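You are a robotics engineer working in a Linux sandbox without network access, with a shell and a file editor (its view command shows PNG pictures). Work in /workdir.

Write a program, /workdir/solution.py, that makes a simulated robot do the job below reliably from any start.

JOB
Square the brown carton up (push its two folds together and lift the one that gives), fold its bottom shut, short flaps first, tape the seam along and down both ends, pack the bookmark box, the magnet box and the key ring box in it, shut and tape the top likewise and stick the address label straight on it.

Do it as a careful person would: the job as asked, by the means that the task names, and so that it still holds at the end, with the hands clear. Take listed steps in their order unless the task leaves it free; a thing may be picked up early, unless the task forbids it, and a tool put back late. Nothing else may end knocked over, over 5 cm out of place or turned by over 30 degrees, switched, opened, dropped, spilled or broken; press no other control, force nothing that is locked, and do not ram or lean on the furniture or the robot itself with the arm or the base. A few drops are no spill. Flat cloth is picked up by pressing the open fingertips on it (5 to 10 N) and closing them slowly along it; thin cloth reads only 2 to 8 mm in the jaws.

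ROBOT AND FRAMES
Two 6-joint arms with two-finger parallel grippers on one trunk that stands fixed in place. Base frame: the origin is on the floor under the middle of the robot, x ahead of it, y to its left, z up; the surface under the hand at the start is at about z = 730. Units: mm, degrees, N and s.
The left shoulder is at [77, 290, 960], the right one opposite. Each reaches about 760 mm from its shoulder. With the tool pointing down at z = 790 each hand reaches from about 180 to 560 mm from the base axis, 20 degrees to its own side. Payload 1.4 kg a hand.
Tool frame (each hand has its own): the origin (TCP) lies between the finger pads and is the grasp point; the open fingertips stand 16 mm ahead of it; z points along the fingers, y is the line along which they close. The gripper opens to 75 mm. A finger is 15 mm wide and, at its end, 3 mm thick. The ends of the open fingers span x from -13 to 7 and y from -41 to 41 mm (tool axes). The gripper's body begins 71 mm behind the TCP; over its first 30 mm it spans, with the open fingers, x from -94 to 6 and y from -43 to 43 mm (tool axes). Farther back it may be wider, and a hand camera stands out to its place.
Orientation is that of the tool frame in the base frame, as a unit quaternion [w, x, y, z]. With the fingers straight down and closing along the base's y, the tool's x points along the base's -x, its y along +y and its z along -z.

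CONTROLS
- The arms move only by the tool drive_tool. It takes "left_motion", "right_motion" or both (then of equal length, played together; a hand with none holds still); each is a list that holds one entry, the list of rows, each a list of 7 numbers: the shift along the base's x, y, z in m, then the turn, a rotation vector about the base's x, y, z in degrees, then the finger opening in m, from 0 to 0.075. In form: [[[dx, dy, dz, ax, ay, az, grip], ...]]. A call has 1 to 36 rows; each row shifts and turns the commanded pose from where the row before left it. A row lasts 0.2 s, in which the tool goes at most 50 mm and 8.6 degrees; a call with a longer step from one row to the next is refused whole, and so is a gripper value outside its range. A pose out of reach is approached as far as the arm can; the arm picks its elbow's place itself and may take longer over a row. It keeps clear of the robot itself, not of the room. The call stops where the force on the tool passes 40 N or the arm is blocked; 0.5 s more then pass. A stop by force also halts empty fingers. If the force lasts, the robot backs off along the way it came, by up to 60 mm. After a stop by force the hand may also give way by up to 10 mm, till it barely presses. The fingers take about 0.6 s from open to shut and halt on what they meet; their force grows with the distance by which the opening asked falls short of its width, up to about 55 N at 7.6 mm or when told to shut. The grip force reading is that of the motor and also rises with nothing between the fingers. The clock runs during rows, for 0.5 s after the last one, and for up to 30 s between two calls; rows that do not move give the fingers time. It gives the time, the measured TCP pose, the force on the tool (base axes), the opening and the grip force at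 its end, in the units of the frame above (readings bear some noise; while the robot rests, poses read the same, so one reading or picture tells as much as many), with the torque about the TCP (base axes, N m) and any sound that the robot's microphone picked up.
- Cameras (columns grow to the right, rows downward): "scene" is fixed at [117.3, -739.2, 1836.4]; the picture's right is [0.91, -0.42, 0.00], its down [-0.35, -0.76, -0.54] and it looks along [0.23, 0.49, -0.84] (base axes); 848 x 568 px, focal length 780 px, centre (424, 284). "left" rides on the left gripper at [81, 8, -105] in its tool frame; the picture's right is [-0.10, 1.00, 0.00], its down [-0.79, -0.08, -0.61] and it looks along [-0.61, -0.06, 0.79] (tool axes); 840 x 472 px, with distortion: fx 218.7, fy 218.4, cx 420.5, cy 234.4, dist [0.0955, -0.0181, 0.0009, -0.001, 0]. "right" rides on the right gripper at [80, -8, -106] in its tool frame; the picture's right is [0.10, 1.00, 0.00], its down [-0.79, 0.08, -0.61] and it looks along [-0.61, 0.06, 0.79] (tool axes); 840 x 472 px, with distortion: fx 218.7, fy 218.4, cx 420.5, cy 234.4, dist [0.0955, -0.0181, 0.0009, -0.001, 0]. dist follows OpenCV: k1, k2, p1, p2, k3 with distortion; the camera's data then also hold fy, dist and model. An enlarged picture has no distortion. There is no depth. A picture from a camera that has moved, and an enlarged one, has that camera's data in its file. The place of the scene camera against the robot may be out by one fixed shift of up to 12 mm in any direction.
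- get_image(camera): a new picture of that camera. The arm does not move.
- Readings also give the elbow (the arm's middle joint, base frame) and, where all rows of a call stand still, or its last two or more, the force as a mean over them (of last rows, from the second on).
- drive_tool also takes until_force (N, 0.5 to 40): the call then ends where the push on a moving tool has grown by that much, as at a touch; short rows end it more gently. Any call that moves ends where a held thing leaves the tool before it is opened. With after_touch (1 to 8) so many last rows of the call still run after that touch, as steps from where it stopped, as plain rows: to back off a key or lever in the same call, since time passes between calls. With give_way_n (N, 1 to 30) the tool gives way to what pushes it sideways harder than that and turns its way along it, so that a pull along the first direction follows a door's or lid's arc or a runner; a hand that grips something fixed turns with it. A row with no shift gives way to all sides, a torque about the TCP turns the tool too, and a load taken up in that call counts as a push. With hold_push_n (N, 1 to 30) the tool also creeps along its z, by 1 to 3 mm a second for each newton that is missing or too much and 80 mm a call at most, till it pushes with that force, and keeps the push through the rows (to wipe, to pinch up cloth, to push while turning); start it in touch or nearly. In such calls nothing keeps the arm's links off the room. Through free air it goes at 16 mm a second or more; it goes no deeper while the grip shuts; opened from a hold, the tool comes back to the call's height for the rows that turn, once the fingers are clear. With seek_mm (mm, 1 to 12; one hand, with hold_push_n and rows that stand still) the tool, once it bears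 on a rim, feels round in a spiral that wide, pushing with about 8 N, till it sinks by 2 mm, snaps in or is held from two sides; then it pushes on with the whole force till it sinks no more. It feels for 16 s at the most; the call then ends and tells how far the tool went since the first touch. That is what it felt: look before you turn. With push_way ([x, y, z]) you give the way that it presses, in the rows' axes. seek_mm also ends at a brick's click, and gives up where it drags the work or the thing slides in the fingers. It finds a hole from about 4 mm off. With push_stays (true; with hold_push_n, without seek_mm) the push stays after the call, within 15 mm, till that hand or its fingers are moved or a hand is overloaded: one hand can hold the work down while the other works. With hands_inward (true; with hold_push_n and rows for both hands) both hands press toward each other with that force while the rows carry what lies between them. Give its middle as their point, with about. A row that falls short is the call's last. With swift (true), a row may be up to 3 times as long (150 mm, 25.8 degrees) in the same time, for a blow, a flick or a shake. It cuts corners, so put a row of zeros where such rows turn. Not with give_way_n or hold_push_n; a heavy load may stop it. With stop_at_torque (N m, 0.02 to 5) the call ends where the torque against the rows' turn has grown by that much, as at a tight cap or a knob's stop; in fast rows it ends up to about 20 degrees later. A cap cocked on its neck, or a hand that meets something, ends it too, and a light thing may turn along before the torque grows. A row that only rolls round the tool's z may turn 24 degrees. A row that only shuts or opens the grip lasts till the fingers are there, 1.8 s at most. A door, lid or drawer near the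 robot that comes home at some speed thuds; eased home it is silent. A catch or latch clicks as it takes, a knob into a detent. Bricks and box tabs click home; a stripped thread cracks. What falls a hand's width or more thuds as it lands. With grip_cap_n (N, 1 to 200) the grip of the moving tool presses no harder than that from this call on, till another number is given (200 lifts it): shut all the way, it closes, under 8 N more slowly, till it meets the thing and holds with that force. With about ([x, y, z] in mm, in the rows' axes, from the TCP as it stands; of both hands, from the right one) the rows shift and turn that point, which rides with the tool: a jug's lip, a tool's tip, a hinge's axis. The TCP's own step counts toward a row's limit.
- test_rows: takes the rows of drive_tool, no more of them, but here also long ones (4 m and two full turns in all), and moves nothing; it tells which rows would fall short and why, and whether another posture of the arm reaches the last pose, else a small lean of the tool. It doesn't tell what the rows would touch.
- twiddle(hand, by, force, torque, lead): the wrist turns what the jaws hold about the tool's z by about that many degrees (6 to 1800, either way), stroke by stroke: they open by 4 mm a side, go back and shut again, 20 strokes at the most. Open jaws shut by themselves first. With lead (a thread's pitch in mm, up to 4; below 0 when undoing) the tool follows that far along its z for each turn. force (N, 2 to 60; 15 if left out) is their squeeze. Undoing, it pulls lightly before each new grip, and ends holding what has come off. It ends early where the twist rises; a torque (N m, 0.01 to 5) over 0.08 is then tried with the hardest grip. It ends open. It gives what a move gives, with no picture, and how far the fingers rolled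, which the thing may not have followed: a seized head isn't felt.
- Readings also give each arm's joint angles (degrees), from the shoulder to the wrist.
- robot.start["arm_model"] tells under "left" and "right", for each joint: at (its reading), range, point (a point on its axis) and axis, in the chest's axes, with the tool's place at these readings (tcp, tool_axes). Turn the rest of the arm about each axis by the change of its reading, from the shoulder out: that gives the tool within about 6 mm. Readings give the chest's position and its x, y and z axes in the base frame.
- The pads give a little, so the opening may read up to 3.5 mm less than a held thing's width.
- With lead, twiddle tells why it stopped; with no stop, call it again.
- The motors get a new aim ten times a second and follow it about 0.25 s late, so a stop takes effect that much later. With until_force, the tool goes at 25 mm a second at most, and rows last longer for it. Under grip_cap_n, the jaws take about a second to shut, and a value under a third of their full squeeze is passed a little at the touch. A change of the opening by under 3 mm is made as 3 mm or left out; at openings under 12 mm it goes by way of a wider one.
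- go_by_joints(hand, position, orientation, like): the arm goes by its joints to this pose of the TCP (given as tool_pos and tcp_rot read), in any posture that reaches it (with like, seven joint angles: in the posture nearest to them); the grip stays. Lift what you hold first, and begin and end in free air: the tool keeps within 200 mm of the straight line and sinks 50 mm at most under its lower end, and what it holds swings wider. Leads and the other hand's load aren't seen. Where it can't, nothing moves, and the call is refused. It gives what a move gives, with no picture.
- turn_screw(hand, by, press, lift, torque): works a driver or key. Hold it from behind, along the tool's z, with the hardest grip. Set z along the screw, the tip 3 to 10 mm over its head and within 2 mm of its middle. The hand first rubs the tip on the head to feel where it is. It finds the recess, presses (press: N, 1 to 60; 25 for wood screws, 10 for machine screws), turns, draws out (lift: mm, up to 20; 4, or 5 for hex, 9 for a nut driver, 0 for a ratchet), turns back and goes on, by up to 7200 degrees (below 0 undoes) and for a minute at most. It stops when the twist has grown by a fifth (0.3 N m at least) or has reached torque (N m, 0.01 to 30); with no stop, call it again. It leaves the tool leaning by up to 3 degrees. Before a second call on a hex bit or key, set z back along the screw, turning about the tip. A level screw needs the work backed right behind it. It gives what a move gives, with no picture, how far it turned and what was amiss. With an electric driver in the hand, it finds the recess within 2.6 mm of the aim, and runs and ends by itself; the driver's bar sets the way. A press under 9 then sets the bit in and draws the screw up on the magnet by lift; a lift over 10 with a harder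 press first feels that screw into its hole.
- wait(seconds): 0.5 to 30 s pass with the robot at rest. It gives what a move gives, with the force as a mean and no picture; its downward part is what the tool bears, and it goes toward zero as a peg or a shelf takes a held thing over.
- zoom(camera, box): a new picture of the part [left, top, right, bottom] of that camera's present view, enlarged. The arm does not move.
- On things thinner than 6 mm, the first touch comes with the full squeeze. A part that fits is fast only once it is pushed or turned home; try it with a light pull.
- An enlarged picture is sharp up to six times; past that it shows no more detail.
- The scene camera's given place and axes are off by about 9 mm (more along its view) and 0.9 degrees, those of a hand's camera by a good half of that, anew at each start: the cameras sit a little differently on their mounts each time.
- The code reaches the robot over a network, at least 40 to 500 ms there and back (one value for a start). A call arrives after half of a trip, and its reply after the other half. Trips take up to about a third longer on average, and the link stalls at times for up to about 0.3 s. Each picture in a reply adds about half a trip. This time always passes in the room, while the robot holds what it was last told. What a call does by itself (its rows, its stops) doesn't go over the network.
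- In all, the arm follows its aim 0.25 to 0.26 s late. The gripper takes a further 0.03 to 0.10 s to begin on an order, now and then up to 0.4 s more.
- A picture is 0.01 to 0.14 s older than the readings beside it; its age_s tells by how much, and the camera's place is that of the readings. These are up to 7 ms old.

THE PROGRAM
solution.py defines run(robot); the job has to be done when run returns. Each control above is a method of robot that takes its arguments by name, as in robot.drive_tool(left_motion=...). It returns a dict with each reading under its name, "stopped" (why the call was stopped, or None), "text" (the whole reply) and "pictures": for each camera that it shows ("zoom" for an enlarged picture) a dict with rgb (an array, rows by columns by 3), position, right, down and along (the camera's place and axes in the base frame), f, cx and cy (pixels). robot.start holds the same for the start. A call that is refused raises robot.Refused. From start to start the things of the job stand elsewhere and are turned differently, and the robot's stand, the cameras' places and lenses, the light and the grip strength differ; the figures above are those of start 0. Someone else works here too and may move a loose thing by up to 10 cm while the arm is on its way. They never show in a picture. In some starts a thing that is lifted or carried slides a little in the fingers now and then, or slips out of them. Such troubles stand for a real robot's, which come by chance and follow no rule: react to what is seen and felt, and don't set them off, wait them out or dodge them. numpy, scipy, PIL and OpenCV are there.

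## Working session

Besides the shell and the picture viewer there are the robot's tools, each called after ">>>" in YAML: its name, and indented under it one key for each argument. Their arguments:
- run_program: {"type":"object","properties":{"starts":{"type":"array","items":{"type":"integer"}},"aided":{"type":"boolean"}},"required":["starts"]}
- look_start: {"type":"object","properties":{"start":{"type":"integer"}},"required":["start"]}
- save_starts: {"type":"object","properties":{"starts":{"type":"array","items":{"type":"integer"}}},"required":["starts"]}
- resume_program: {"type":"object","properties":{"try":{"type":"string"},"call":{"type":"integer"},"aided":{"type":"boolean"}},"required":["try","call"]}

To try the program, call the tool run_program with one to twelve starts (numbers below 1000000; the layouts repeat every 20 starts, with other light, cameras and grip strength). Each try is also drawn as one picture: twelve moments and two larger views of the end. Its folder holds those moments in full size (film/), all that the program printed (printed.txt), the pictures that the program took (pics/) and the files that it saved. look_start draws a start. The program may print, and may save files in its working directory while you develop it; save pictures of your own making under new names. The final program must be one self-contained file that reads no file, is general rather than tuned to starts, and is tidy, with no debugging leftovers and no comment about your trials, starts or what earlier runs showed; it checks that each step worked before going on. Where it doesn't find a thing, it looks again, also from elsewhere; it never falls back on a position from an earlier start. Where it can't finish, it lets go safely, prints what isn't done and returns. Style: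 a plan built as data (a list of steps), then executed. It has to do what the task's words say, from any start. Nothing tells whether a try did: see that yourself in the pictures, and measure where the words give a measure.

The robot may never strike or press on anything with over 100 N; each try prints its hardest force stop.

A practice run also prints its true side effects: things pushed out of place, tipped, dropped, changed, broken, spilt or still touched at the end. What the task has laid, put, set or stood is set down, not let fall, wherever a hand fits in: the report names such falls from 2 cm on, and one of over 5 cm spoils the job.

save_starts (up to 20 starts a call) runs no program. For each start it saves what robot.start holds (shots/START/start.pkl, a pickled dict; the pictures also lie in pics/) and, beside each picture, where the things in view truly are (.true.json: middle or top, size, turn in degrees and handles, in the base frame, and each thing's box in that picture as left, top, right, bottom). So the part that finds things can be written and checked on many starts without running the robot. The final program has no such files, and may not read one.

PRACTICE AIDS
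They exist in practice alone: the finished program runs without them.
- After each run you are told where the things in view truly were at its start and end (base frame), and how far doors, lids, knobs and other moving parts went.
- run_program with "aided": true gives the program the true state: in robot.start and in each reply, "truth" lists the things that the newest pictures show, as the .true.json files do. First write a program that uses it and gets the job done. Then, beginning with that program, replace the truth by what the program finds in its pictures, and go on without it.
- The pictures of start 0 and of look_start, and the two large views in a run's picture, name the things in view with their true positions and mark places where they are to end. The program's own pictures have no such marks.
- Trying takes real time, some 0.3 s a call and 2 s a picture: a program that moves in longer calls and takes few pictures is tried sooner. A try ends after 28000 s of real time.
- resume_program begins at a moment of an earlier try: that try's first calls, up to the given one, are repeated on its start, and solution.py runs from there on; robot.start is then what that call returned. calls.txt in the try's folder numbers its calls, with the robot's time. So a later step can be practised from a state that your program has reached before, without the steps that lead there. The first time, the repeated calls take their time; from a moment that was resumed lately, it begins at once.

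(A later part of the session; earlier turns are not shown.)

```bash
cd /workdir; dev/L 130 | grep -v 'hand): F'
```

```text
CFG 28 22 1.5 8 [ 400. -120.  732.]
{'left': np.float64(747.6), 'right': np.float64(756.9)}
#9 s t=13 L[403.5  -4.5 748.1] F[-1.7  0.7  0.7] g0 R[ 397.9 -395.   756.4] F[ 1.2 -2.4 -0.9] g0 in[355, -120, 813] y-90 w2 b:0,-0
#11 s t=16 L[402.  -11.5 746.9] F[ 0.2 10.9  9.5] g0 R[ 402.1 -388.2  754.5] F[-0.8 -6.6  0. ] g0 in[356, -122, 813] y-89 w2 b:0,-
#14 s t=20 L[400.1 -17.  746.8] F[ 3.4 27.1 24.4] g0 R[ 405.  -385.3  750.9] F[ -0.3 -18.5  11.8] g0 in[357, -123, 813] y-89 w2 b:
  >> None 15 stops so far: 1, the hardest at 42 N | stopped in row 4 (left hand): the force on the tool passed its limit at 42 N (
  >> None 16 stops so far: 1, the hardest at 42 N
  >> s 17 stops so far: 1, the hardest at 42 N
#17 s t=25 L[397.3 -11.8 745.8] F[ 1.6 17.6 15. ] g0 R[ 405.2 -386.4  750.3] F[ 0.2 -7.5 -0.2] g0 in[357, -121, 814] y-89 w2 b:0,-
[array([-3. , -1. , -0.6]), array([ 2.9,  0.8, -0.7])] 2.0
  >> s 18 stops so far: 1, the hardest at 42 N
#18 s t=26 L[398.3 -10.9 745.7] F[-0.7 18.  12.5] g0 R[ 401.2 -386.4  757.7] F[ 0.  -8.5 -0.6] g0 in[356, -119, 816] y-89 w2 b:0,-
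2.0
  >> s 19 stops so far: 1, the hardest at 42 N
#19 s t=27 L[398.7 -10.5 746.1] F[-0.7 15.9 11.2] g0 R[ 400.  -386.3  771.2] F[-0.5 -8.4 -0.7] g0 in[355, -116, 820] y-90 w2 b:0,-
2.0
  >> s 20 stops so far: 1, the hardest at 42 N
#20 s t=28 L[401.3 -12.2 746.9] F[ 0.5 13.   4.4] g0 R[ 401.6 -387.8  763.7] F[ -0.2 -11.    0.5] g0 in[357, -119, 817] y-90 w2 b:
  >> None 21 stops so far: 1, the hardest at 42 N
  >> None 22 stops so far: 1, the hardest at 42 N
CFG 28 22 1.5 6 [ 403. -124.  732.]
  >> None 23 stops so far: 1, the hardest at 42 N
  >> None 25 stops so far: 1, the hardest at 42 N
  >> None 27 stops so far: 1, the hardest at 42 N
{'left': np.float64(747.3), 'right': np.float64(755.5)}
  >> s 28 stops so far: 1, the hardest at 42 N
#28 s t=39 L[406.3 -15.3 747.7] F[-0.8  4.   5. ] g0 R[ 402.2 -395.9  754.8] F[ 1.6 -1.3 -0.4] g0 in[358, -126, 813] y-90 w2 b:0,-
  >> None 29 stops so far: 1, the hardest at 42 N
  >> s 30 stops so far: 1, the hardest at 42 N
#30 s t=42 L[404.7 -19.3 747.4] F[ 2.2 14.4 14.8] g0 R[ 404.9 -393.7  752.5] F[  0.2 -11.7   5.9] g0 in[358, -127, 813] y-90 w2 b:
  >> None 31 stops so far: 1, the hardest at 42 N
  >> None 32 stops so far: 1, the hardest at 42 N
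  >> s 33 stops so far: 2, the hardest at 43 N | stopped in row 3 (left hand): the force on the tool passed its limit at 43 N (the
#33 s t=46 L[401.3 -13.4 746.2] F[0.4 4.  4.6] g0 R[ 405.7 -397.9  750.1] F[-0.4  0.7  0.2] g0 in[358, -128, 813] y-90 w2 b:0,-0,0
  >> None 34 stops so far: 2, the hardest at 43 N
  >> None 35 stops so far: 2, the hardest at 43 N
  >> s 36 stops so far: 2, the hardest at 43 N
#36 s t=50 L[400.  -19.6 744.9] F[ 2.1 25.1 22.2] g0 R[ 408.1 -391.   749.6] F[ -0.7 -12.6   0.4] g0 in[359, -127, 814] y-89 w2 b:
[array([-2.8, -1.2, -0.4]), array([ 3.4,  0.9, -1. ])] 2.0
  >> s 37 stops so far: 2, the hardest at 43 N
#37 s t=52 L[400.8 -19.  745.7] F[ 2.  23.9 18.6] g0 R[ 407.7 -391.3  755.6] F[ -0.1 -13.3   0.4] g0 in[359, -125, 815] y-90 w2 b:
2.0
  >> s 38 stops so far: 2, the hardest at 43 N
#38 s t=53 L[401.3 -19.  746.4] F[-1.1 21.7 12.8] g0 R[ 404.  -391.1  767.2] F[  1.2 -14.6  -1. ] g0 in[358, -122, 819] y-90 w2 b:
2.0
  >> s 39 stops so far: 2, the hardest at 43 N
#39 s t=54 L[401.7 -18.7 746.8] F[-0.8 21.  11.3] g0 R[ 402.3 -391.1  762. ] F[  0.5 -13.2   0.9] g0 in[357, -123, 817] y-90 w2 b:
  >> None 40 stops so far: 2, the hardest at 43 N
  >> None 41 stops so far: 2, the hardest at 43 N
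CFG 28 -3 1.5 2 [ 403. -128.  759.]
  >> None 42 stops so far: 2, the hardest at 43 N
  >> None 44 stops so far: 2, the hardest at 43 N
  >> None 46 stops so far: 2, the hardest at 43 N
{'left': np.float64(747.2), 'right': np.float64(747.3)}
  >> s 47 stops so far: 2, the hardest at 43 N
#47 s t=66 L[406.1 -17.1 747.5] F[-1.2  5.8  4.9] g0 R[ 403.1 -395.8  747.5] F[ 1.  -3.3 -0.5] g0 in[360, -127, 814] y-91 w2 b:0,0
  >> None 48 stops so far: 2, the hardest at 43 N
  >> s 49 stops so far: 2, the hardest at 43 N
#49 s t=69 L[404.4 -20.6 746.9] F[ 1.8 16.9 14.7] g0 R[ 406.5 -393.9  749.1] F[ -0.6 -12.6  -0.2] g0 in[361, -128, 815] y-90 w2 b:
  >> None 50 stops so far: 2, the hardest at 43 N
  >> None 51 stops so far: 3, the hardest at 43 N | stopped in row 4 (left hand): the force on the tool passed its limit at 41 N (
  >> s 52 stops so far: 3, the hardest at 43 N
#52 s t=73 L[401.2 -20.7 745.7] F[-0.1  9.2  9.3] g0 R[ 408.1 -397.7  747.5] F[-0.7 -3.6  0. ] g0 in[362, -131, 814] y-90 w2 b:0,0
  >> None 53 stops so far: 3, the hardest at 43 N
  >> None 54 stops so far: 3, the hardest at 43 N
  >> s 55 stops so far: 3, the hardest at 43 N
#55 s t=77 L[399.6 -25.1 744.9] F[ 1.6 26.6 24.5] g0 R[ 408.3 -394.3  746.7] F[  1.5 -15.4   6.1] g0 in[362, -131, 814] y-90 w2 b:
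[array([-2.9, -0.8, -0.5]), array([ 3.4,  0.6, -0.7])] 2.0
  >> s 56 stops so far: 3, the hardest at 43 N
#56 s t=78 L[400.5 -24.6 745.6] F[ 2.  26.1 20.8] g0 R[ 405.5 -393.8  748.8] F[  0.  -16.2  -0.4] g0 in[362, -130, 814] y-91 w2 b:
2.0
  >> s 57 stops so far: 3, the hardest at 43 N
#57 s t=80 L[401.1 -24.2 746.5] F[-0.4 24.3 15.2] g0 R[ 403.3 -393.7  760.8] F[  2.1 -16.4   0. ] g0 in[361, -128, 818] y-91 w2 b:
2.0
  >> s 58 stops so far: 3, the hardest at 43 N
#58 s t=81 L[401.7 -24.  747.1] F[-0.6 22.5 12.1] g0 R[ 402.3 -393.8  753.1] F[  0.2 -16.5   1.5] g0 in[360, -129, 815] y-91 w2 b:
  >> None 59 stops so far: 3, the hardest at 43 N
  >> None 60 stops so far: 3, the hardest at 43 N
```

```bash
cd /workdir/dev; python3 - <<'EOF'
s=open('lib.py').read()
s=s.replace("'left joints','right joints'))]","'left joints','right joints','stops so far'))]")
s=s.replace("            if s.r['stopped'] or any(","            pickle.dump(({k:v for k,v in s.r.items() if k not in('pictures',)},dict(s.cmd)),_rec); _rec.flush()\n            if s.r['stopped'] or any(")
s+="_rec=open('rec.pkl','wb')\n"
open('lib.py','w').write(s)
EOF
cat >> kin.py <<'EOF'
EOF
python3 - <<'EOF'
s=open('/workdir/dev/kin.py').read()
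s=s.replace("if __name__",'''def jac(h,q):
    """6x6: mm and rad of the TCP per rad of the joints"""
    p,R=fk(h,q); J=np.zeros((6,6))
    for j in range(6):
        p2,R2=fk(h,q+0.01*np.eye(6)[j]); J[:3,j]=p2-p; J[3:,j]=Rot.from_matrix(R2@R.T).as_rotvec()
    return J/np.radians(.01)
if __name__''')
open('/workdir/dev/kin.py','w').write(s)
EOF
cat > t5.py <<'EOF'
def run(robot):
    b=Bot(robot)
    b.go(dict(right=(V(400,-200,800),tool(0),0)))
    for R in (tool(0),tool(30,20,60)):
        b.go(dict(right=(V(400,-200,775),R,0)))
        b.go(dict(right=(V(400,-200,740),R,0)),v=4,until_force=4)
        p=b.cmd['right'][0]+[0,0,-7]
        b.go(dict(right=(p,)),tag='p')
        for d in ([8,0,0],[-8,0,0],[0,12,0],[0,-12,0],[0,0,0]):
            b.go(dict(right=(p+d,),n=2),dict(n=2),tag='p')
        for a in ([5,0,0],[-5,0,0],[0,5,0],[0,-5,0],[0,0,6],[0,0,-6]):
            b.go(dict(right=(p,rv(a)@R),n=2),dict(n=2),tag='p')
EOF
./mk t5.py
```

```text
(no output)
```

>>> run_program:
  starts: [10]
  aided: true

```text
start 10: the program ran to its end; ended at 43 s after 29 calls; force stops 0; side effects: order carton back is still touched; picture: runs/009_start10/film.png
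truly, at the start (base frame, mm): brown carton middle [400.0, -120.0, 732.0], turned -90.0 degrees; bookmark box middle [436.0, 136.0, 742.0], turned 145.0 degrees; brown carton inside top [355.0, -120.0, 813.0], turned -90.0 degrees; magnet box middle [589.0, -16.0, 746.0], turned -102.0 degrees; key ring box middle [295.0, 158.0, 744.0], turned -82.0 degrees; address label middle [575.0, 120.0, 805.0], turned -90.0 degrees; brown carton left bottom flap middle [313.0, -90.0, 738.0], turned to 0.0 degrees (shut 90.0, open 0.0); brown carton front bottom flap middle [309.0, -120.0, 732.0], turned to 0.0 degrees (shut 90.0, open 0.0); brown carton back bottom flap middle [309.0, -280.0, 741.0], turned to 0.0 degrees (shut 90.0, open 0.0); brown carton left wall middle [400.0, -90.0, 738.0], turned to 2.0 degrees (shut 90.0, open 0.0); chipboard gift tag middle [290.0, 640.0, 761.0], turned -7.0 degrees; brown carton right bottom flap middle [313.0, -310.0, 735.0], turned to -0.0 degrees (shut 90.0, open 0.0); brown carton back wall middle [400.0, -280.0, 741.0], turned to 178.0 degrees (shut 90.0, open 0.0); brown carton right wall middle [400.0, -310.0, 735.0], turned to 2.0 degrees (shut 90.0, open 0.0); chipboard gift tag middle [120.0, 640.0, 761.0], turned 6.0 degrees; brown carton left top flap middle [487.0, -90.0, 738.0], turned to 0.0 degrees (shut 90.0, open 0.0)
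truly, at the end (base frame, mm): brown carton middle [408.0, -121.0, 732.0], turned -90.0 degrees; bookmark box middle [436.0, 136.0, 742.0], turned 145.0 degrees; brown carton inside top [364.0, -121.0, 813.0], turned -90.0 degrees; magnet box middle [589.0, -16.0, 746.0], turned -102.0 degrees; key ring box middle [295.0, 158.0, 744.0], turned -82.0 degrees; address label middle [575.0, 120.0, 805.0], turned -90.0 degrees; brown carton back wall middle [408.0, -281.0, 741.0], turned to 178.0 degrees (shut 90.0, open 0.0); brown carton left wall middle [408.0, -91.0, 738.0], turned to 2.0 degrees (shut 90.0, open 0.0); brown carton right wall middle [408.0, -311.0, 735.0], turned to 2.0 degrees (shut 90.0, open 0.0); brown carton back bottom flap middle [316.0, -281.0, 741.0], turned to 0.0 degrees (shut 90.0, open 0.0); brown carton front bottom flap middle [317.0, -121.0, 732.0], turned to 0.0 degrees (shut 90.0, open 0.0); brown carton back top flap middle [499.0, -281.0, 741.0], turned to 0.0 degrees (shut 90.0, open 0.0); brown carton front top flap middle [500.0, -121.0, 732.0], turned to 0.0 degrees (shut 90.0, open 0.0); brown carton left bottom flap middle [321.0, -91.0, 738.0], turned to 0.0 degrees (shut 90.0, open 0.0); brown carton right bottom flap middle [320.0, -311.0, 735.0], turned to -0.0 degrees (shut 90.0, open 0.0); brown carton left top flap middle [496.0, -91.0, 738.0], turned to 0.0 degrees (shut 90.0, open 0.0)
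truly, parts that move: brown carton left bottom flap turns from 90 (shut) to 0 (open) degrees: 0 at the start, 0 to 0 on the way, 0 at the end; brown carton front bottom flap turns from 90 (shut) to 0 (open) degrees: 0 at the start, 0 to 0 on the way, 0 at the end; brown carton back bottom flap turns from 90 (shut) to 0 (open) degrees: 0 at the start, 0 to 0 on the way, 0 at the end; brown carton left wall turns from 90 (shut) to 0 (open) degrees: 2 at the start, 2 to 2 on the way, 2 at the end; brown carton right bottom flap turns from 90 (shut) to 0 (open) degrees: -0 at the start, -0 to -0 on the way, -0 at the end; brown carton back wall turns from 90 (shut) to 0 (open) degrees: 178 at the start, 178 to 178 on the way, 178 at the end; brown carton right wall turns from 90 (shut) to 0 (open) degrees: 2 at the start, 2 to 2 on the way, 2 at the end; brown carton left top flap turns from 90 (shut) to 0 (open) degrees: 0 at the start, 0 to 0 on the way, 0 at the end
```

```bash
cd /workdir/dev; cat > an.py <<'EOF'
from kin import *
import pickle,glob,os,sys
def recs(run=None):
    d=sorted(glob.glob('/workdir/runs/*'),key=os.path.getmtime)[-1] if run is None else glob.glob(f'/workdir/runs/{run}*')[0]
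    f=open(glob.glob(d+'/**/rec.pkl',recursive=True)[0],'rb'); o=[]
    while True:
        try: o.append(pickle.load(f))
        except EOFError: return o
EOF
python3 - <<'EOF'
from an import *
np.set_printoptions(precision=2)
D=[];T=[]
for r,cmd in recs()[3:]:
    h='right'
    if r['stopped']: continue
    q=np.array(r[h+'_joint angles'])[[0,1,3,4,5,6]]; qc=ik(h,*cmd[h])[0]
    J=jac(h,q); F=np.array(r.get(h+'_mean force',r[h+'_contact_force']))
    tau=J[:3].T@F/1000+J[3:].T@np.array(r[h+'_torque'])
    D.append(q-qc);T.append(tau); print(q-qc,tau,F)
D=np.array(D);T=np.array(T)
for j in range(6): print(j,np.polyfit(np.radians(D[:,j]),T[:,j],1))
EOF
```

```text
[-0.04 -0.69 -0.31  1.18  0.06  0.02] [-0.24 -4.11 -1.51  0.88 -0.03 -0.03] [-1.1 -1.  13.1]
[-0.05 -0.61 -0.36  2.75 -0.44  0.11] [ 0.14 -4.09 -1.21  1.16 -0.23 -0.01] [-2.2  -0.23 13.41]
[-0.23 -0.7  -0.49 -0.13 -0.34 -0.48] [-0.42 -5.89 -3.45  0.06 -0.02  0.01] [ 2.26 -0.5  16.3 ]
[-0.4  -0.83 -0.06  1.68  1.65 -1.34] [-1.23 -4.22 -1.59  0.89  0.5  -0.18] [-0.12 -3.67 13.36]
[ 0.15 -0.71 -0.13  0.41 -2.63  0.81] [ 0.95 -5.06 -3.05  0.   -0.75  0.21] [ 1.46  3.31 13.78]
[-0.14 -0.79 -0.01  0.98 -0.84 -0.28] [-0.13 -4.32 -1.8   0.71 -0.11 -0.02] [-0.61 -0.58 13.31]
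[-0.   -0.7  -0.3   1.3  -0.12  0.05] [-0.23 -5.07 -2.73  0.29 -0.24  0.05] [ 1.24 -0.28 14.49]
[-0.04 -0.8  -0.32  1.17 -0.49 -0.6 ] [ 0.21 -5.19 -2.6   0.52 -0.08 -0.05] [ 0.59  0.7  14.94]
[ 0.07 -1.04 -0.05  0.84  0.03 -0.18] [-0.08 -5.19 -2.44  0.75 -0.2   0.02] [ 0.73  0.04 15.01]
[-0.2  -0.64 -0.27  1.34 -0.82 -0.64] [ 0.11 -4.35 -2.17  0.34 -0.19  0.01] [-0.06  0.29 13.11]
[-0.19 -0.68 -0.29  1.28 -0.6   0.41] [ 0.19 -4.39 -1.99  0.62 -0.25  0.06] [-0.26  0.58 13.19]
[-0.21 -0.69 -0.36  1.25 -0.4  -1.11] [-0.08 -5.35 -3.02  0.21 -0.21  0.  ] [ 1.75  0.23 14.93]
[ 0.01  0.15 -0.19  0.54  0.31 -0.88] [-0.24  0.02 -0.44 -0.29  0.14 -0.01] [ 1.6 -0.3 -0.8]
[-0.23 -0.86 -0.11  1.08 -0.63  0.09] [-1.77 -6.13 -1.4   0.7  -0.23 -0.04] [-6.  -6.9 23.1]
[-0.23 -1.25  0.13  2.61 -1.07  0.28] [-1.43 -6.08 -0.77  1.23 -0.46 -0.11] [-7.89 -6.59 24.01]
[-0.33 -0.67 -0.12 -0.96 -0.59 -0.01] [-1.1  -3.71 -1.56 -0.12 -0.11 -0.03] [-1.51 -3.88 12.63]
[-0.27 -0.9   0.13 -0.57  0.22  0.04] [-1.28 -4.12 -1.24  0.18 -0.02 -0.04] [-3.08 -4.66 14.56]
[ 0.13 -0.37 -0.23 -1.25 -1.58  1.56] [ 0.56 -1.43 -0.96 -0.29 -0.46  0.09] [0.18 1.58 3.97]
[-0.43 -0.66 -0.11 -0.62 -0.33 -0.11] [-1.79 -4.69 -1.29  0.27  0.06 -0.11] [-3.96 -6.36 16.81]
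[-0.18 -0.71 -0.4  -0.2   0.44 -0.01] [-1.38 -3.77 -1.21  0.09 -0.11 -0.01] [-2.69 -4.75 13.29]
[-0.17 -0.89  0.18 -1.07  0.01 -0.2 ] [-1.18 -4.18 -1.04  0.37  0.12 -0.08] [-3.97 -4.48 15.27]
[-0.27 -0.93 -0.44 -0.11  0.14  0.53] [-1.37 -5.09 -1.82  0.31 -0.2   0.01] [-2.88 -4.64 17.2 ]
[-0.08 -0.53 -0.33 -0.4   0.44  0.41] [-1.04 -2.63 -1.01 -0.19  0.1  -0.03] [-1.44 -3.43  8.99]
[-0.21 -0.81 -0.21 -0.47  0.04  0.84] [-1.17 -4.22 -1.22  0.3  -0.16  0.01] [-3.4  -4.27 15.08]
[-0.22 -0.58 -0.24 -0.64 -0.03  0.  ] [-1.31 -3.72 -1.27 -0.    0.05 -0.06] [-2.46 -4.57 12.93]
0 [224.07  -0.02]
1 [255.99  -1.08]
2 [94.32 -1.39]
3 [17.03  0.22]
4 [15.18 -0.04]
5 [ 3.53 -0.01]
```

```bash
cd /workdir/dev; cat >> lib.py <<'EOF'
KJ=np.array([300,300,300,25,17,10.])
def loaded(h,p,R,F,at=(3,0,16)):
    """the aim that leaves the hand at p,R while it pushes with F at the tool point `at`"""
    q=ik(h,p,R)[0]; J=jac(h,q); F=np.asarray(F,float)
    tau=J[:3].T@F/1000+J[3:].T@np.cross(R@np.asarray(at,float)/1000,F)
    return fk(h,q+np.degrees(tau/KJ))
EOF
cat > t4.py <<'EOF'
def run(robot):
    b=Bot(robot); b.look('left');b.look('right')
    tip=V(3,0,16)
    first=True
    for tl,tr,hl,hr in [(28,22,2,8),(12,12,2,4),(28,-3,2,3)]:
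        c=np.array(b.truth['brown carton']['centre']); print('CFG',tl,tr,hl,hr,c)
        R={'left':Rx(-tl)@tool(0),'right':Rx(tr)@tool(0)}
        P={'left':V(c[0],c[1]+110+12,730),'right':V(c[0]-3,c[1]-270-12,730)}
        P={h:P[h]-R[h]@tip for h in H}
        if first: b.go({h:(P[h]+[0,0,150],R[h],0) for h in H}); first=False
        b.go({h:(P[h]+[0,0,15],R[h],0) for h in H})
        for h in H:
            b.go({h:(b.cmd[h][0]+[0,0,-30],)},v=4,until_force=4)
            P[h][2]=b.pose(h)[0][2]+(hl if h=='left' else hr)+0.5
            b.go({h:(P[h].copy(),)})
        P['left'][1]-=10; P['right'][1]+=10
        def step(F,dz=0):
            b.go({h:loaded(h,P[h]+[0,sg*F*.3,dz*(sg>0)],R[h],[0,sg*F,0]) for h,sg in (('left',-1),('right',1))},dict(n=2),v=4,tag=f'F{F}')
            print('    ',[rotvec(R[h]@b.pose(h)[1].T) for h in H],b.truth['left wall']['now'])
        for F in (0,8,16,24,30):
            step(F)
            if b.truth['left wall']['now']>4: break
        for dz in (8,20): step(F,dz)
        if b.truth['left wall']['now']>4: break
        step(5,0)
        b.go({h:(b.pose(h)[0]+[0,sg*10,0],R[h]) for h,sg in (('left',1),('right',-1))},v=8)
        b.go({h:(b.cmd[h][0]+[0,0,30],) for h in H})
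    b.look()
EOF
./mk t4.py
```

```text
(no output)
```

>>> run_program:
  starts: [10]
  aided: true

```text
start 10: the program ran to its end; ended at 89 s after 49 calls; force stops 0; side effects: none; picture: runs/010_start10/film.png
truly, at the start (base frame, mm): brown carton middle [400.0, -120.0, 732.0], turned -90.0 degrees; bookmark box middle [436.0, 136.0, 742.0], turned 145.0 degrees; brown carton inside top [355.0, -120.0, 813.0], turned -90.0 degrees; magnet box middle [589.0, -16.0, 746.0], turned -102.0 degrees; key ring box middle [295.0, 158.0, 744.0], turned -82.0 degrees; address label middle [575.0, 120.0, 805.0], turned -90.0 degrees; brown carton left bottom flap middle [313.0, -90.0, 738.0], turned to 0.0 degrees (shut 90.0, open 0.0); brown carton front bottom flap middle [309.0, -120.0, 732.0], turned to 0.0 degrees (shut 90.0, open 0.0); brown carton back bottom flap middle [309.0, -280.0, 741.0], turned to 0.0 degrees (shut 90.0, open 0.0); brown carton left wall middle [400.0, -90.0, 738.0], turned to 2.0 degrees (shut 90.0, open 0.0); chipboard gift tag middle [290.0, 640.0, 761.0], turned -7.0 degrees; brown carton right bottom flap middle [313.0, -310.0, 735.0], turned to -0.0 degrees (shut 90.0, open 0.0); brown carton back wall middle [400.0, -280.0, 741.0], turned to 178.0 degrees (shut 90.0, open 0.0); brown carton right wall middle [400.0, -310.0, 735.0], turned to 2.0 degrees (shut 90.0, open 0.0); chipboard gift tag middle [120.0, 640.0, 761.0], turned 6.0 degrees; brown carton left top flap middle [487.0, -90.0, 738.0], turned to 0.0 degrees (shut 90.0, open 0.0)
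truly, at the end (base frame, mm): brown carton middle [399.0, -104.0, 732.0], turned -90.0 degrees; bookmark box middle [436.0, 136.0, 742.0], turned 145.0 degrees; brown carton inside top [355.0, -105.0, 813.0], turned -90.0 degrees; magnet box middle [589.0, -16.0, 746.0], turned -102.0 degrees; key ring box middle [295.0, 158.0, 744.0], turned -82.0 degrees; address label middle [575.0, 120.0, 805.0], turned -90.0 degrees; brown carton right wall middle [400.0, -295.0, 735.0], turned to 2.0 degrees (shut 90.0, open 0.0); brown carton left wall middle [399.0, -74.0, 738.0], turned to 2.0 degrees (shut 90.0, open 0.0); brown carton back wall middle [400.0, -264.0, 741.0], turned to 178.0 degrees (shut 90.0, open 0.0); brown carton right bottom flap middle [313.0, -295.0, 735.0], turned to -0.0 degrees (shut 90.0, open 0.0); brown carton left bottom flap middle [312.0, -75.0, 738.0], turned to 0.0 degrees (shut 90.0, open 0.0); brown carton left top flap middle [487.0, -74.0, 738.0], turned to 0.0 degrees (shut 90.0, open 0.0); teal tape gun middle [434.0, -526.0, 759.0], turned 10.0 degrees; brown carton back bottom flap middle [309.0, -265.0, 741.0], turned to 0.0 degrees (shut 90.0, open 0.0); brown carton back top flap middle [492.0, -264.0, 741.0], turned to 0.0 degrees (shut 90.0, open 0.0); brown carton front bottom flap middle [308.0, -105.0, 732.0], turned to 0.1 degrees (shut 90.0, open 0.0)
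truly, parts that move: brown carton left bottom flap turns from 90 (shut) to 0 (open) degrees: 0 at the start, 0 to 0 on the way, 0 at the end; brown carton front bottom flap turns from 90 (shut) to 0 (open) degrees: 0 at the start, 0 to 0.1 on the way, 0.1 at the end; brown carton back bottom flap turns from 90 (shut) to 0 (open) degrees: 0 at the start, 0 to 0 on the way, 0 at the end; brown carton left wall turns from 90 (shut) to 0 (open) degrees: 2 at the start, 2 to 2.2 on the way, 2 at the end; brown carton right bottom flap turns from 90 (shut) to 0 (open) degrees: -0 at the start, -0 to -0 on the way, -0 at the end; brown carton back wall turns from 90 (shut) to 0 (open) degrees: 178 at the start, 177.8 to 178 on the way, 178 at the end; brown carton right wall turns from 90 (shut) to 0 (open) degrees: 2 at the start, 2 to 2.2 on the way, 2 at the end; brown carton left top flap turns from 90 (shut) to 0 (open) degrees: 0 at the start, 0 to 0 on the way, 0 at the end
```

```bash
cd /workdir; dev/L 120 | grep -v 'hand): F'
```

```text
CFG 28 22 2 8 [ 400. -120.  732.]
#9 F0 t=14 L[403.7   0.5 747.8] F[-1.3  0.5  0.4] g0 R[ 397.5 -398.9  755.4] F[ 1.  -1.  -0.2] g0 in[355, -120, 813] y-9
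     [array([0.5, 0.2, 0.2]), array([ 0.3, -0.3, -0.3])] 2.0
#10 F8 t=16 L[404.2 -14.8 755.9] F[-1.   0.4  0. ] g0 R[ 398.8 -379.1  761.2] F[-1.6 -0.7  1.1] g0 in[356, -110, 814] y-
     [array([ 3.3, -0.3, -0.1]), array([-3.8, -1. ,  1.3])] 2.0
#11 F16 t=18 L[404.8 -33.  765.7] F[ 0.1  0.  -0.4] g0 R[ 397.  -358.2  768.4] F[ 0.8 -0.9  0.1] g0 in[356, -109, 813] y
     [array([ 7.5, -0.5, -0. ]), array([-8.9, -2.4,  3.7])] 2.0
#12 F24 t=21 L[404.1 -49.9 775.9] F[ 0.5 -0.3  0.1] g0 R[ 393.9 -337.7  775.4] F[ 0.8  0.  -0.7] g0 in[356, -109, 813] y
     [array([11.5, -1.2, -0.1]), array([-13.6,  -4. ,   6.1])] 2.0
#13 F30 t=22 L[403.5 -62.2 785.4] F[ 1.3  0.4 -0.6] g0 R[ 393.8 -323.9  781.7] F[-0.6  0.5 -0.2] g0 in[356, -109, 813] y
     [array([14.3, -1.6,  0.2]), array([-17.1,  -4.9,   7.7])] 2.0
#14 F30 t=24 L[403.5 -62.2 785.4] F[ 1.2  0.3 -0.5] g0 R[ 393.2 -323.5  787.9] F[ 0.6  0.  -0.8] g0 in[356, -109, 813] y
     [array([14.3, -1.6,  0.2]), array([-17.1,  -5.2,   7.8])] 2.0
#15 F30 t=26 L[403.5 -62.2 785.4] F[ 1.2 -0.3 -0.2] g0 R[ 394.1 -323.6  800.6] F[-0.1  0.1  0.4] g0 in[356, -109, 813] y
     [array([14.3, -1.6,  0.2]), array([-17.1,  -5. ,   7.7])] 2.0
#16 F5 t=31 L[403.  -12.6 753.2] F[-0.8  1.2  0.3] g0 R[ 398.4 -382.2  761. ] F[0.3 0.1 0.7] g0 in[356, -109, 813] y-91 
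     [array([ 3.3, -0.6, -0.4]), array([-3.2, -0.8,  1.5])] 2.0
CFG 12 12 2 4 [ 401. -108.  732.]
#24 F0 t=41 L[405.4   7.9 749. ] F[-0.9  1.3  1. ] g0 R[ 399.  -383.9  750.2] F[ 0.9 -0.5 -0.1] g0 in[356, -107, 813] y-
     [array([0.5, 0. , 0.1]), array([-0.4, -0.2, -0.5])] 2.0
#25 F8 t=44 L[403.1   0.4 751.1] F[-0.7  6.1  1.7] g0 R[ 400.2 -374.7  750.3] F[ 1.  -4.4  1.3] g0 in[356, -108, 814] y-
     [array([ 1. , -0.4, -0.5]), array([-1.4,  0.2,  0.7])] 2.0
#26 F16 t=46 L[400.   -1.1 752.6] F[ 0.5 10.1  0.1] g0 R[ 402.6 -372.1  750. ] F[ -0.5 -10.6  -0.1] g0 in[355, -108, 815
     [array([ 0.6, -1.1, -1. ]), array([-1.3,  0.4,  0.5])] 2.0
#27 F24 t=48 L[397.7  -2.7 754.3] F[-0.1 17.3  0.5] g0 R[ 406.2 -369.7  749. ] F[ -1.2 -16.4  -0.8] g0 in[354, -109, 815
     [array([ 0.3, -1.8, -1.7]), array([-1.2,  1.1,  0.7])] 2.0
#28 F30 t=50 L[394.1  -3.3 755.8] F[-0.7 24.5 -0.2] g0 R[ 407.5 -366.7  747.8] F[ -0.5 -23.6  -1.4] g0 in[352, -108, 815
     [array([-0.5, -2.7, -2. ]), array([-1.2,  1.6,  0.9])] 2.0
#29 F30 t=52 L[394.   -3.3 755.8] F[-1.5 24.1  0.2] g0 R[ 409.3 -366.9  755. ] F[  0.3 -23.5  -1. ] g0 in[352, -107, 817
     [array([-0.6, -2.7, -2. ]), array([-1.1,  1.9,  0.9])] 2.0
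#30 F30 t=54 L[393.6  -3.7 755.8] F[-1.9 22.6  0.2] g0 R[ 411.4 -367.1  766.3] F[  0.8 -22.5   0.1] g0 in[352, -106, 820
     [array([-0.6, -2.7, -1.9]), array([-1.1,  2.1,  0.9])] 2.0
#31 F5 t=58 L[403.5   1.6 750.1] F[-1.4  2.2 -0.3] g0 R[ 401.  -375.7  751.7] F[-1.6 -0.5  0. ] g0 in[356, -107, 814] y-
     [array([ 1.1, -0.4, -0.5]), array([-1. , -0.3,  0.8])] 2.1
CFG 28 -3 2 3 [ 400. -107.  732.]
#39 F0 t=69 L[403.4  12.6 747.8] F[ 0.2  0.2 -0.1] g0 R[ 399.  -378.   746.8] F[ 0.7 -0.8 -1.3] g0 in[356, -107, 813] y-
     [array([0.1, 0.1, 0.6]), array([-0.4, -0. , -0.2])] 2.0
#40 F8 t=71 L[401.7   7.2 748.9] F[-1.3  6.7  0.4] g0 R[ 400.  -371.8  747.2] F[ 0.5 -6.3 -0.6] g0 in[356, -105, 814] y-
     [array([ 0.7, -0.4,  0.2]), array([-1.1,  0. ,  0.3])] 2.0
#41 F16 t=74 L[399.4   5.9 749.9] F[ 1.3 12.7  2. ] g0 R[ 400.9 -369.2  746.9] F[  0.2 -12.2   1.3] g0 in[355, -104, 814
     [array([ 0.2, -1.1,  0. ]), array([-1.1,  0.3,  0.2])] 2.0
#42 F24 t=76 L[396.8   4.4 750.4] F[ 0.1 20.4  2.5] g0 R[ 403.6 -366.7  747.1] F[ -0.5 -19.9   0. ] g0 in[354, -104, 814
     [array([-0.7, -1.9, -0.1]), array([-0.7,  0.8,  0.2])] 2.0
#43 F30 t=78 L[395.    3.7 751.2] F[-1.4 25.4  1.6] g0 R[ 405.7 -364.3  746.5] F[  0.7 -26.    2.7] g0 in[354, -104, 814
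     [array([-1. , -2.5, -0.7]), array([-0.7,  1.1,  0.1])] 2.0
#44 F30 t=80 L[394.9   3.7 751.2] F[-0.8 24.2  1.6] g0 R[ 405.9 -364.   752.8] F[  1.1 -24.3  -0.8] g0 in[354, -102, 815
     [array([-1. , -2.5, -0.7]), array([-0.6,  1.3,  0.1])] 2.0
#45 F30 t=81 L[394.6   3.4 751.2] F[ 0.1 24.5 -0.6] g0 R[ 406.5 -364.2  764.9] F[ -0.2 -24.4   0.6] g0 in[353, -100, 819
     [array([-1. , -2.6, -0.6]), array([-0.6,  1.4,  0.2])] 2.0
#46 F5 t=86 L[400.1   7.7 748.8] F[ 0.6  3.  -0.1] g0 R[ 400.  -373.1  749.3] F[ 0.2 -3.  -1.1] g0 in[355, -105, 814] y-
     [array([ 0.2, -0.6, -0.2]), array([-0.7, -0.1,  0.8])] 2.2
```

```bash
cd /workdir/dev; cat > t6.py <<'EOF'
def touch(b,h,d=30,f=4):
    b.go({h:(b.cmd[h][0]+[0,0,-d],)},v=4,until_force=f); return b.pose(h)[0][2]
def shift(b,h,d,**kw): return b.go({h:(b.cmd[h][0]+d,)},**kw)
def run(robot):
    b=Bot(robot); b.look('left');b.look('right')
    tip=V(3,0,16)
    RL=Ry(-30)@tool(-90); RR=Rx(22)@tool(0)
    pl=V(256,-100,730)-RL@tip; pr=V(400,-402,730)-RR@tip
    b.go(dict(left=(pl+[0,0,150],RL,0),right=(pr+[0,0,150],RR,0)),dict(left=(pl+[0,0,15],),right=(pr+[0,0,15],)),tag='over')
    touch(b,'right'); shift(b,'right',[0,0,2])
    touch(b,'left'); shift(b,'left',[0,0,6]); shift(b,'left',[24,0,0],v=4,tag='in')
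    touch(b,'left'); b.show('pin'); shift(b,'left',[0,0,-5],tag='pin')
    b.look('left')
    b.go(dict(right=(b.cmd['right'][0]+[6,16,0],)),v=3,tag='right in')
    p0=b.cmd['right'][0]
    for th in (5,10,15,25,40,60,80,95,110):
        t=np.radians(th); 
        b.go(dict(right=(p0+[0,160*(1-np.cos(t))+3,160*np.sin(t)],Rx(22-min(20,max(0,th-50)*.5))@tool(0))),v=6,tag=f'th{th}')
        if th in (25,110): b.look()
        if th==15 and b.truth['left wall']['now']<5: b.look(); return
    b.go(dict(right=(b.cmd['right'][0]+[0,-120,30],)),v=10,tag='release')
    b.look()
    b.wait(3); b.show('w'); b.wait(10); b.show('w')
EOF
./mk t6.py
```

```text
(no output)
```

>>> run_program:
  starts: [10]
  aided: true

```text
start 10: the program ran to its end; ended at 23 s after 16 calls; force stops 0; side effects: none; picture: runs/011_start10/film.png
truly, at the start (base frame, mm): brown carton middle [400.0, -120.0, 732.0], turned -90.0 degrees; bookmark box middle [436.0, 136.0, 742.0], turned 145.0 degrees; brown carton inside top [355.0, -120.0, 813.0], turned -90.0 degrees; magnet box middle [589.0, -16.0, 746.0], turned -102.0 degrees; key ring box middle [295.0, 158.0, 744.0], turned -82.0 degrees; address label middle [575.0, 120.0, 805.0], turned -90.0 degrees; brown carton left bottom flap middle [313.0, -90.0, 738.0], turned to 0.0 degrees (shut 90.0, open 0.0); brown carton front bottom flap middle [309.0, -120.0, 732.0], turned to 0.0 degrees (shut 90.0, open 0.0); brown carton back bottom flap middle [309.0, -280.0, 741.0], turned to 0.0 degrees (shut 90.0, open 0.0); brown carton left wall middle [400.0, -90.0, 738.0], turned to 2.0 degrees (shut 90.0, open 0.0); chipboard gift tag middle [290.0, 640.0, 761.0], turned -7.0 degrees; brown carton right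 bottom flap middle [313.0, -310.0, 735.0], turned to -0.0 degrees (shut 90.0, open 0.0); brown carton back wall middle [400.0, -280.0, 741.0], turned to 178.0 degrees (shut 90.0, open 0.0); brown carton right wall middle [400.0, -310.0, 735.0], turned to 2.0 degrees (shut 90.0, open 0.0); chipboard gift tag middle [120.0, 640.0, 761.0], turned 6.0 degrees; brown carton left top flap middle [487.0, -90.0, 738.0], turned to 0.0 degrees (shut 90.0, open 0.0)
truly, at the end (base frame, mm): brown carton middle [400.0, -120.0, 732.0], turned -90.0 degrees; bookmark box middle [436.0, 136.0, 742.0], turned 145.0 degrees; brown carton inside top [355.0, -120.0, 813.0], turned -90.0 degrees; magnet box middle [589.0, -16.0, 746.0], turned -102.0 degrees; key ring box middle [295.0, 158.0, 744.0], turned -82.0 degrees; address label middle [575.0, 120.0, 805.0], turned -90.0 degrees; brown carton left bottom flap middle [313.0, -90.0, 738.0], turned to 0.0 degrees (shut 90.0, open 0.0); brown carton front bottom flap middle [309.0, -120.0, 732.0], turned to 0.0 degrees (shut 90.0, open 0.0); brown carton right wall middle [400.0, -310.0, 735.0], turned to 2.0 degrees (shut 90.0, open 0.0); brown carton left wall middle [400.0, -90.0, 738.0], turned to 2.0 degrees (shut 90.0, open 0.0); brown carton back wall middle [400.0, -280.0, 741.0], turned to 178.0 degrees (shut 90.0, open 0.0); brown carton right top flap middle [487.0, -310.0, 735.0], turned to -0.0 degrees (shut 90.0, open 0.0); teal tape gun middle [434.0, -526.0, 759.0], turned 10.0 degrees; brown carton right bottom flap middle [313.0, -310.0, 735.0], turned to -0.0 degrees (shut 90.0, open 0.0); brown carton back top flap middle [491.0, -280.0, 741.0], turned to 0.0 degrees (shut 90.0, open 0.0); brown carton back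 bottom flap middle [309.0, -280.0, 741.0], turned to 0.0 degrees (shut 90.0, open 0.0)
truly, parts that move: brown carton left bottom flap turns from 90 (shut) to 0 (open) degrees: 0 at the start, 0 to 0 on the way, 0 at the end; brown carton front bottom flap turns from 90 (shut) to 0 (open) degrees: 0 at the start, 0 to 0 on the way, 0 at the end; brown carton back bottom flap turns from 90 (shut) to 0 (open) degrees: 0 at the start, 0 to 0 on the way, 0 at the end; brown carton left wall turns from 90 (shut) to 0 (open) degrees: 2 at the start, 2 to 2 on the way, 2 at the end; brown carton right bottom flap turns from 90 (shut) to 0 (open) degrees: -0 at the start, -0 to -0 on the way, -0 at the end; brown carton back wall turns from 90 (shut) to 0 (open) degrees: 178 at the start, 178 to 178 on the way, 178 at the end; brown carton right wall turns from 90 (shut) to 0 (open) degrees: 2 at the start, 2 to 2 on the way, 2 at the end; brown carton left top flap turns from 90 (shut) to 0 (open) degrees: 0 at the start, 0 to 0 on the way, 0 at the end
```

```bash
cd /workdir; dev/L 170 | grep -v 'hand): F'; dev/mont.py - pics 2 0.6 2:
```

```text
  >> over 3 left hand out of reach, approached as far as the arm can: row 26 (row 26: the arm would meet the robot's body; short by 13.0 mm and 0.0 degrees)
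#3 over t=6 L[ 246.6 -103.9  841. ] F[-0.2  0.8  0.6] g0 R[ 401.8 -408.7  829.9] F[-0.9  0.7  0.6] g0 in[355, -120, 813] y-90 w2 b:0,-0,0,0 t:0,-0,?,0
#8 in t=14 L[ 271.1 -102.   814.8] F[-0.1  0.8  0.1] g0 in[355, -120, 813] y-90 w2 b:0,-0,0,0 t:0,-0,?,0
#9 pin t=16 L[ 271.2 -102.9  785.4] F[-0.1  1.   0. ] g0 R[ 402.3 -409.   798.8] F[-0.6 -0.3 -0.4] g0 in[355, -120, 813] y-90 w2 b:0,-0,0,0 t:0,-0,?,0
#10 pin t=17 L[ 271.5 -103.3  780. ] F[0.1 0.1 0.3] g0 in[355, -120, 813] y-90 w2 b:0,-0,0,0 t:0,-0,?,0
#12 right in t=19 R[ 406.7 -393.4  797.8] F[ 1.   0.  -0.8] g0 in[355, -120, 813] y-90 w2 b:0,-0,0,0 t:0,-0,?,0
#13 th5 t=21 R[ 408.3 -389.2  812.9] F[-2.2  1.2 -1. ] g0 in[355, -120, 813] y-90 w2 b:0,-0,0,0 t:0,-0,?,0
#14 th10 t=22 R[ 407.4 -387.8  824.7] F[ 0.3 -1.   0. ] g0 in[355, -120, 813] y-90 w2 b:0,-0,0,0 t:0,-0,?,0
#15 th15 t=23 R[ 407.8 -385.1  837.7] F[ 0.  -0.6 -1. ] g0 in[355, -120, 813] y-90 w2 b:0,-0,0,0 t:0,-0,?,0
/workdir/runs/011_start10 2 (1016, 340)
```

View /workdir/w/a.png

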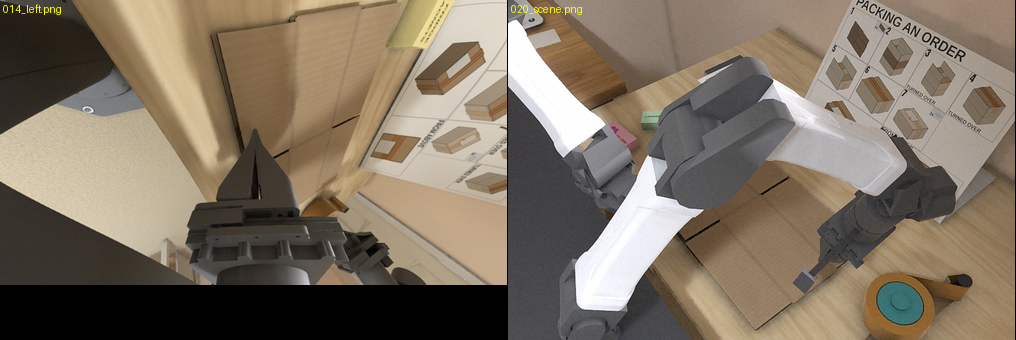

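```bash
cd /workdir/dev; cat >> lib.py <<'EOF'
TIP=V(3,0,16)
def touch(b,h,d=30,f=4):
    b.go({h:(b.cmd[h][0]+[0,0,-d],)},v=4,until_force=f); return b.pose(h)[0][2]
def shift(b,h,d,**kw): return b.go({h:(b.cmd[h][0]+d,)},**kw)
EOF
cat > t6.py <<'EOF'
def run(robot):
    b=Bot(robot); b.look('left');b.look('right')
    t=b.truth['brown carton']; Q=Rz(t['yaw']+90); A=V(*t['centre'][:2],730)+Q@[0,110,0]
    RL=Q@Ry(-27)@tool(-90); RR=Q@Rx(22)@tool(0)
    pl=A+Q@[-144,-90,0]-RL@TIP; pr=A+Q@[0,-392,0]-RR@TIP
    b.go(dict(left=(pl+[0,0,150],RL,0),right=(pr+[0,0,150],RR,0)),dict(left=(pl+[0,0,15],),right=(pr+[0,0,15],)),tag='over')
    touch(b,'right'); shift(b,'right',[0,0,2])
    touch(b,'left'); shift(b,'left',[0,0,6]); shift(b,'left',[24,0,0],v=4,tag='in')
    touch(b,'left'); b.show('pin'); shift(b,'left',[0,0,-5],tag='pin')
    b.look('left',[340,130,500,260])
    b.go(dict(right=(b.cmd['right'][0]+[6,16,0],)),v=3,tag='right in')
    p0=b.cmd['right'][0]
    for th in (5,10,15,25,40,60,80,95,110):
        t=np.radians(th); 
        b.go(dict(right=(p0+Q@[0,160*(1-np.cos(t))+3,160*np.sin(t)],Q@Rx(22-min(20,max(0,th-50)*.5))@tool(0))),v=6,tag=f'th{th}')
        if th in (25,110): b.look()
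        if th==15 and b.truth['left wall']['now']<5: b.look(); return
    b.go(dict(right=(b.cmd['right'][0]+[0,-120,30],)),v=10,tag='release')
    b.look()
    b.wait(3); b.show('w'); b.wait(10); b.show('w')
EOF
./mk t6.py
```

```text
(no output)
```

>>> run_program:
  starts: [7]
  aided: true

```text
start 7: the program ran to its end; ended at 54 s after 27 calls; force stops 0; side effects: none; picture: runs/012_start7/film.png
truly, at the start (base frame, mm): brown carton middle [443.0, -89.0, 732.0], turned -87.0 degrees; bookmark box middle [459.0, 279.0, 742.0], turned 51.0 degrees; brown carton inside top [399.0, -92.0, 813.0], turned -87.0 degrees; magnet box middle [523.0, 127.0, 746.0], turned 24.0 degrees; key ring box middle [373.0, 126.0, 744.0], turned -145.0 degrees; address label middle [695.0, 114.0, 805.0], turned -94.0 degrees; brown carton left bottom flap middle [354.0, -64.0, 738.0], turned to 0.0 degrees (shut 90.0, open 0.0); brown carton front bottom flap middle [352.0, -94.0, 732.0], turned to 0.0 degrees (shut 90.0, open 0.0); brown carton left wall middle [441.0, -59.0, 738.0], turned to 2.0 degrees (shut 90.0, open 0.0); brown carton back bottom flap middle [361.0, -254.0, 741.0], turned to 0.0 degrees (shut 90.0, open 0.0); brown carton right bottom flap middle [367.0, -284.0, 735.0], turned to -0.0 degrees (shut 90.0, open 0.0); brown carton back wall middle [452.0, -249.0, 741.0], turned to 178.0 degrees (shut 90.0, open 0.0); brown carton left top flap middle [529.0, -54.0, 738.0], turned to 0.0 degrees (shut 90.0, open 0.0); brown carton front top flap middle [534.0, -84.0, 732.0], turned to 0.0 degrees (shut 90.0, open 0.0); brown carton right wall middle [454.0, -279.0, 735.0], turned to 2.0 degrees (shut 90.0, open 0.0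); chipboard gift tag middle [170.0, 690.0, 761.0], turned 6.0 degrees
truly, at the end (base frame, mm): brown carton middle [458.0, -56.0, 732.0], turned -84.0 degrees; bookmark box middle [459.0, 279.0, 742.0], turned 51.0 degrees; brown carton inside top [414.0, -61.0, 813.0], turned -84.0 degrees; magnet box middle [523.0, 127.0, 746.0], turned 24.0 degrees; key ring box middle [373.0, 126.0, 744.0], turned -145.0 degrees; address label middle [695.0, 114.0, 805.0], turned -94.0 degrees; brown carton front bottom flap middle [367.0, -66.0, 732.0], turned to 0.4 degrees (shut 90.0, open 0.0); brown carton left bottom flap middle [368.0, -35.0, 739.0], turned to -0.7 degrees (shut 90.0, open 0.0); brown carton left wall middle [455.0, -26.0, 738.0], turned to 2.0 degrees (shut 90.0, open 0.0); brown carton back bottom flap middle [383.0, -225.0, 741.0], turned to 0.1 degrees (shut 90.0, open 0.0); brown carton back wall middle [474.0, -215.0, 741.0], turned to 178.0 degrees (shut 90.0, open 0.0); brown carton right wall middle [477.0, -246.0, 735.0], turned to 2.0 degrees (shut 90.0, open 0.0); brown carton right bottom flap middle [390.0, -254.0, 735.0], turned to 0.3 degrees (shut 90.0, open 0.0); brown carton back top flap middle [565.0, -206.0, 742.0], turned to -0.7 degrees (shut 90.0, open 0.0); brown carton right top flap middle [564.0, -236.0, 735.0], turned to 0.2 degrees (shut 90.0, open 0.0); brown carton left top flap middle [542.0, -17.0, 739.0], turned to -1.0 degrees (shut 90.0, open 0.0)
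truly, parts that move: brown carton left bottom flap turns from 90 (shut) to 0 (open) degrees: 0 at the start, -0.7 to 0.3 on the way, -0.7 at the end; brown carton front bottom flap turns from 90 (shut) to 0 (open) degrees: 0 at the start, 0 to 0.4 on the way, 0.4 at the end; brown carton left wall turns from 90 (shut) to 0 (open) degrees: 2 at the start, 2 to 9.5 on the way, 2 at the end; brown carton back bottom flap turns from 90 (shut) to 0 (open) degrees: 0 at the start, 0 to 0.1 on the way, 0.1 at the end; brown carton right bottom flap turns from 90 (shut) to 0 (open) degrees: -0 at the start, -0 to 0.3 on the way, 0.3 at the end; brown carton back wall turns from 90 (shut) to 0 (open) degrees: 178 at the start, 170.5 to 178 on the way, 178 at the end; brown carton left top flap turns from 90 (shut) to 0 (open) degrees: 0 at the start, -1 to 0 on the way, -1 at the end; brown carton front top flap turns from 90 (shut) to 0 (open) degrees: 0 at the start, 0 to 0.6 on the way, 0.6 at the end
```

```bash
cd /workdir; dev/L 170 | grep -v 'hand): F'; dev/mont.py - pics 2 0.6 2:
```

```text
#3 over t=7 L[291.  -80.5 758.8] F[-1.2  0.7  0. ] g0 R[ 462.  -376.8  762.3] F[ 0.6 -0.9 -0.1] g0 in[399, -92, 813] y-87 w2 b:0,-0,0,0 t:0,-0,0,0
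#8 in t=14 L[315.  -80.4 753.9] F[-0.4  1.2  0.3] g0 in[408, -91, 813] y-90 w2 b:0,-0,0,0 t:0,-0,0,0
#9 pin t=16 L[314.5 -79.9 751.2] F[-1.2 -0.8  3.9] g0 R[ 463.5 -377.   746.5] F[-2.1 -0.1  1. ] g0 in[408, -91, 814] y-90 w2 b:0,-0,-0,0 t:0,-0,0,0
#10 pin t=16 L[314.9 -80.  750.3] F[-3.4  1.9  4.7] g0 in[408, -91, 814] y-90 w2 b:0,-0,-0,0 t:0,-0,0,0
#12 right in t=19 R[ 469.8 -366.8  745.9] F[-0.1 -2.4  2.4] g0 in[409, -89, 814] y-89 w2 b:0,-0,-0,0 t:0,-0,0,0
#13 th5 t=20 R[ 472.8 -364.4  754.5] F[ 2.1 -2.2 -1.4] g0 in[410, -87, 814] y-88 w5 b:0,-0,-0,0 t:0,-0,0,0
#14 th10 t=21 R[ 473.9 -362.4  767.9] F[ 0.8 -2.5 -2.1] g0 in[406, -86, 817] y-88 w7 b:0,-0,-0,0 t:0,-0,0,0
#15 th15 t=22 R[ 474.  -360.1  781.7] F[-0.8 -1.6 -1. ] g0 in[400, -86, 824] y-87 w8 b:0,-0,-0,0 t:0,-0,0,0
#16 th25 t=24 R[ 475.1 -352.5  807.3] F[ 3.1 -3.8 -0.9] g0 in[387, -82, 834] y-86 w10 b:0,-0,-0,0 t:0,-0,0,0
#18 th40 t=26 R[ 466.6 -323.1  843.8] F[ 0.4  0.4 -0.2] g0 in[414, -61, 813] y-84 w2 b:-1,0,0,0 t:-1,-0,1,-1
#19 th60 t=29 R[ 464.5 -277.2  882.5] F[ 1.9  0.1 -0.6] g0 in[414, -61, 813] y-84 w2 b:-1,0,0,0 t:-1,-0,1,-1
#20 th80 t=32 R[ 461.3 -225.2  903.7] F[-2.2 -0.9 -0.5] g0 in[414, -61, 813] y-84 w2 b:-1,0,0,0 t:-1,-0,1,-1
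#21 th95 t=34 R[ 458.9 -183.1  905.4] F[-2.7 -0.4 -0.2] g0 in[414, -61, 813] y-84 w2 b:-1,0,0,0 t:-1,-0,1,-1
#22 th110 t=36 R[ 456.3 -142.8  896.7] F[-2.  -0.7 -0.7] g0 in[414, -61, 813] y-84 w2 b:-1,0,0,0 t:-1,-0,1,-1
#24 release t=40 R[ 457.4 -261.4  924.1] F[-0.2  1.3  0.3] g0 in[414, -61, 813] y-84 w2 b:-1,0,0,0 t:-1,0,1,-1
#26 w t=43 L[316.7 -79.2 748.6] F[-0.5  0.1  0.4] g0 R[ 457.3 -261.4  924.2] F[ 0.5 -0.2 -0.1] g0 in[414, -61, 813] y-84 w2 b:-1,0,0,0 t:-1,0,1,-1
#27 w t=54 L[316.7 -79.2 748.6] F[-0.9  0.3  1.5] g0 R[ 457.3 -261.4  924.2] F[ 1.  -0.1 -0.3] g0 in[414, -61, 813] y-84 w2 b:-1,0,0,0 t:-1,0,1,-1
/workdir/runs/012_start7 4 (1016, 680)
```

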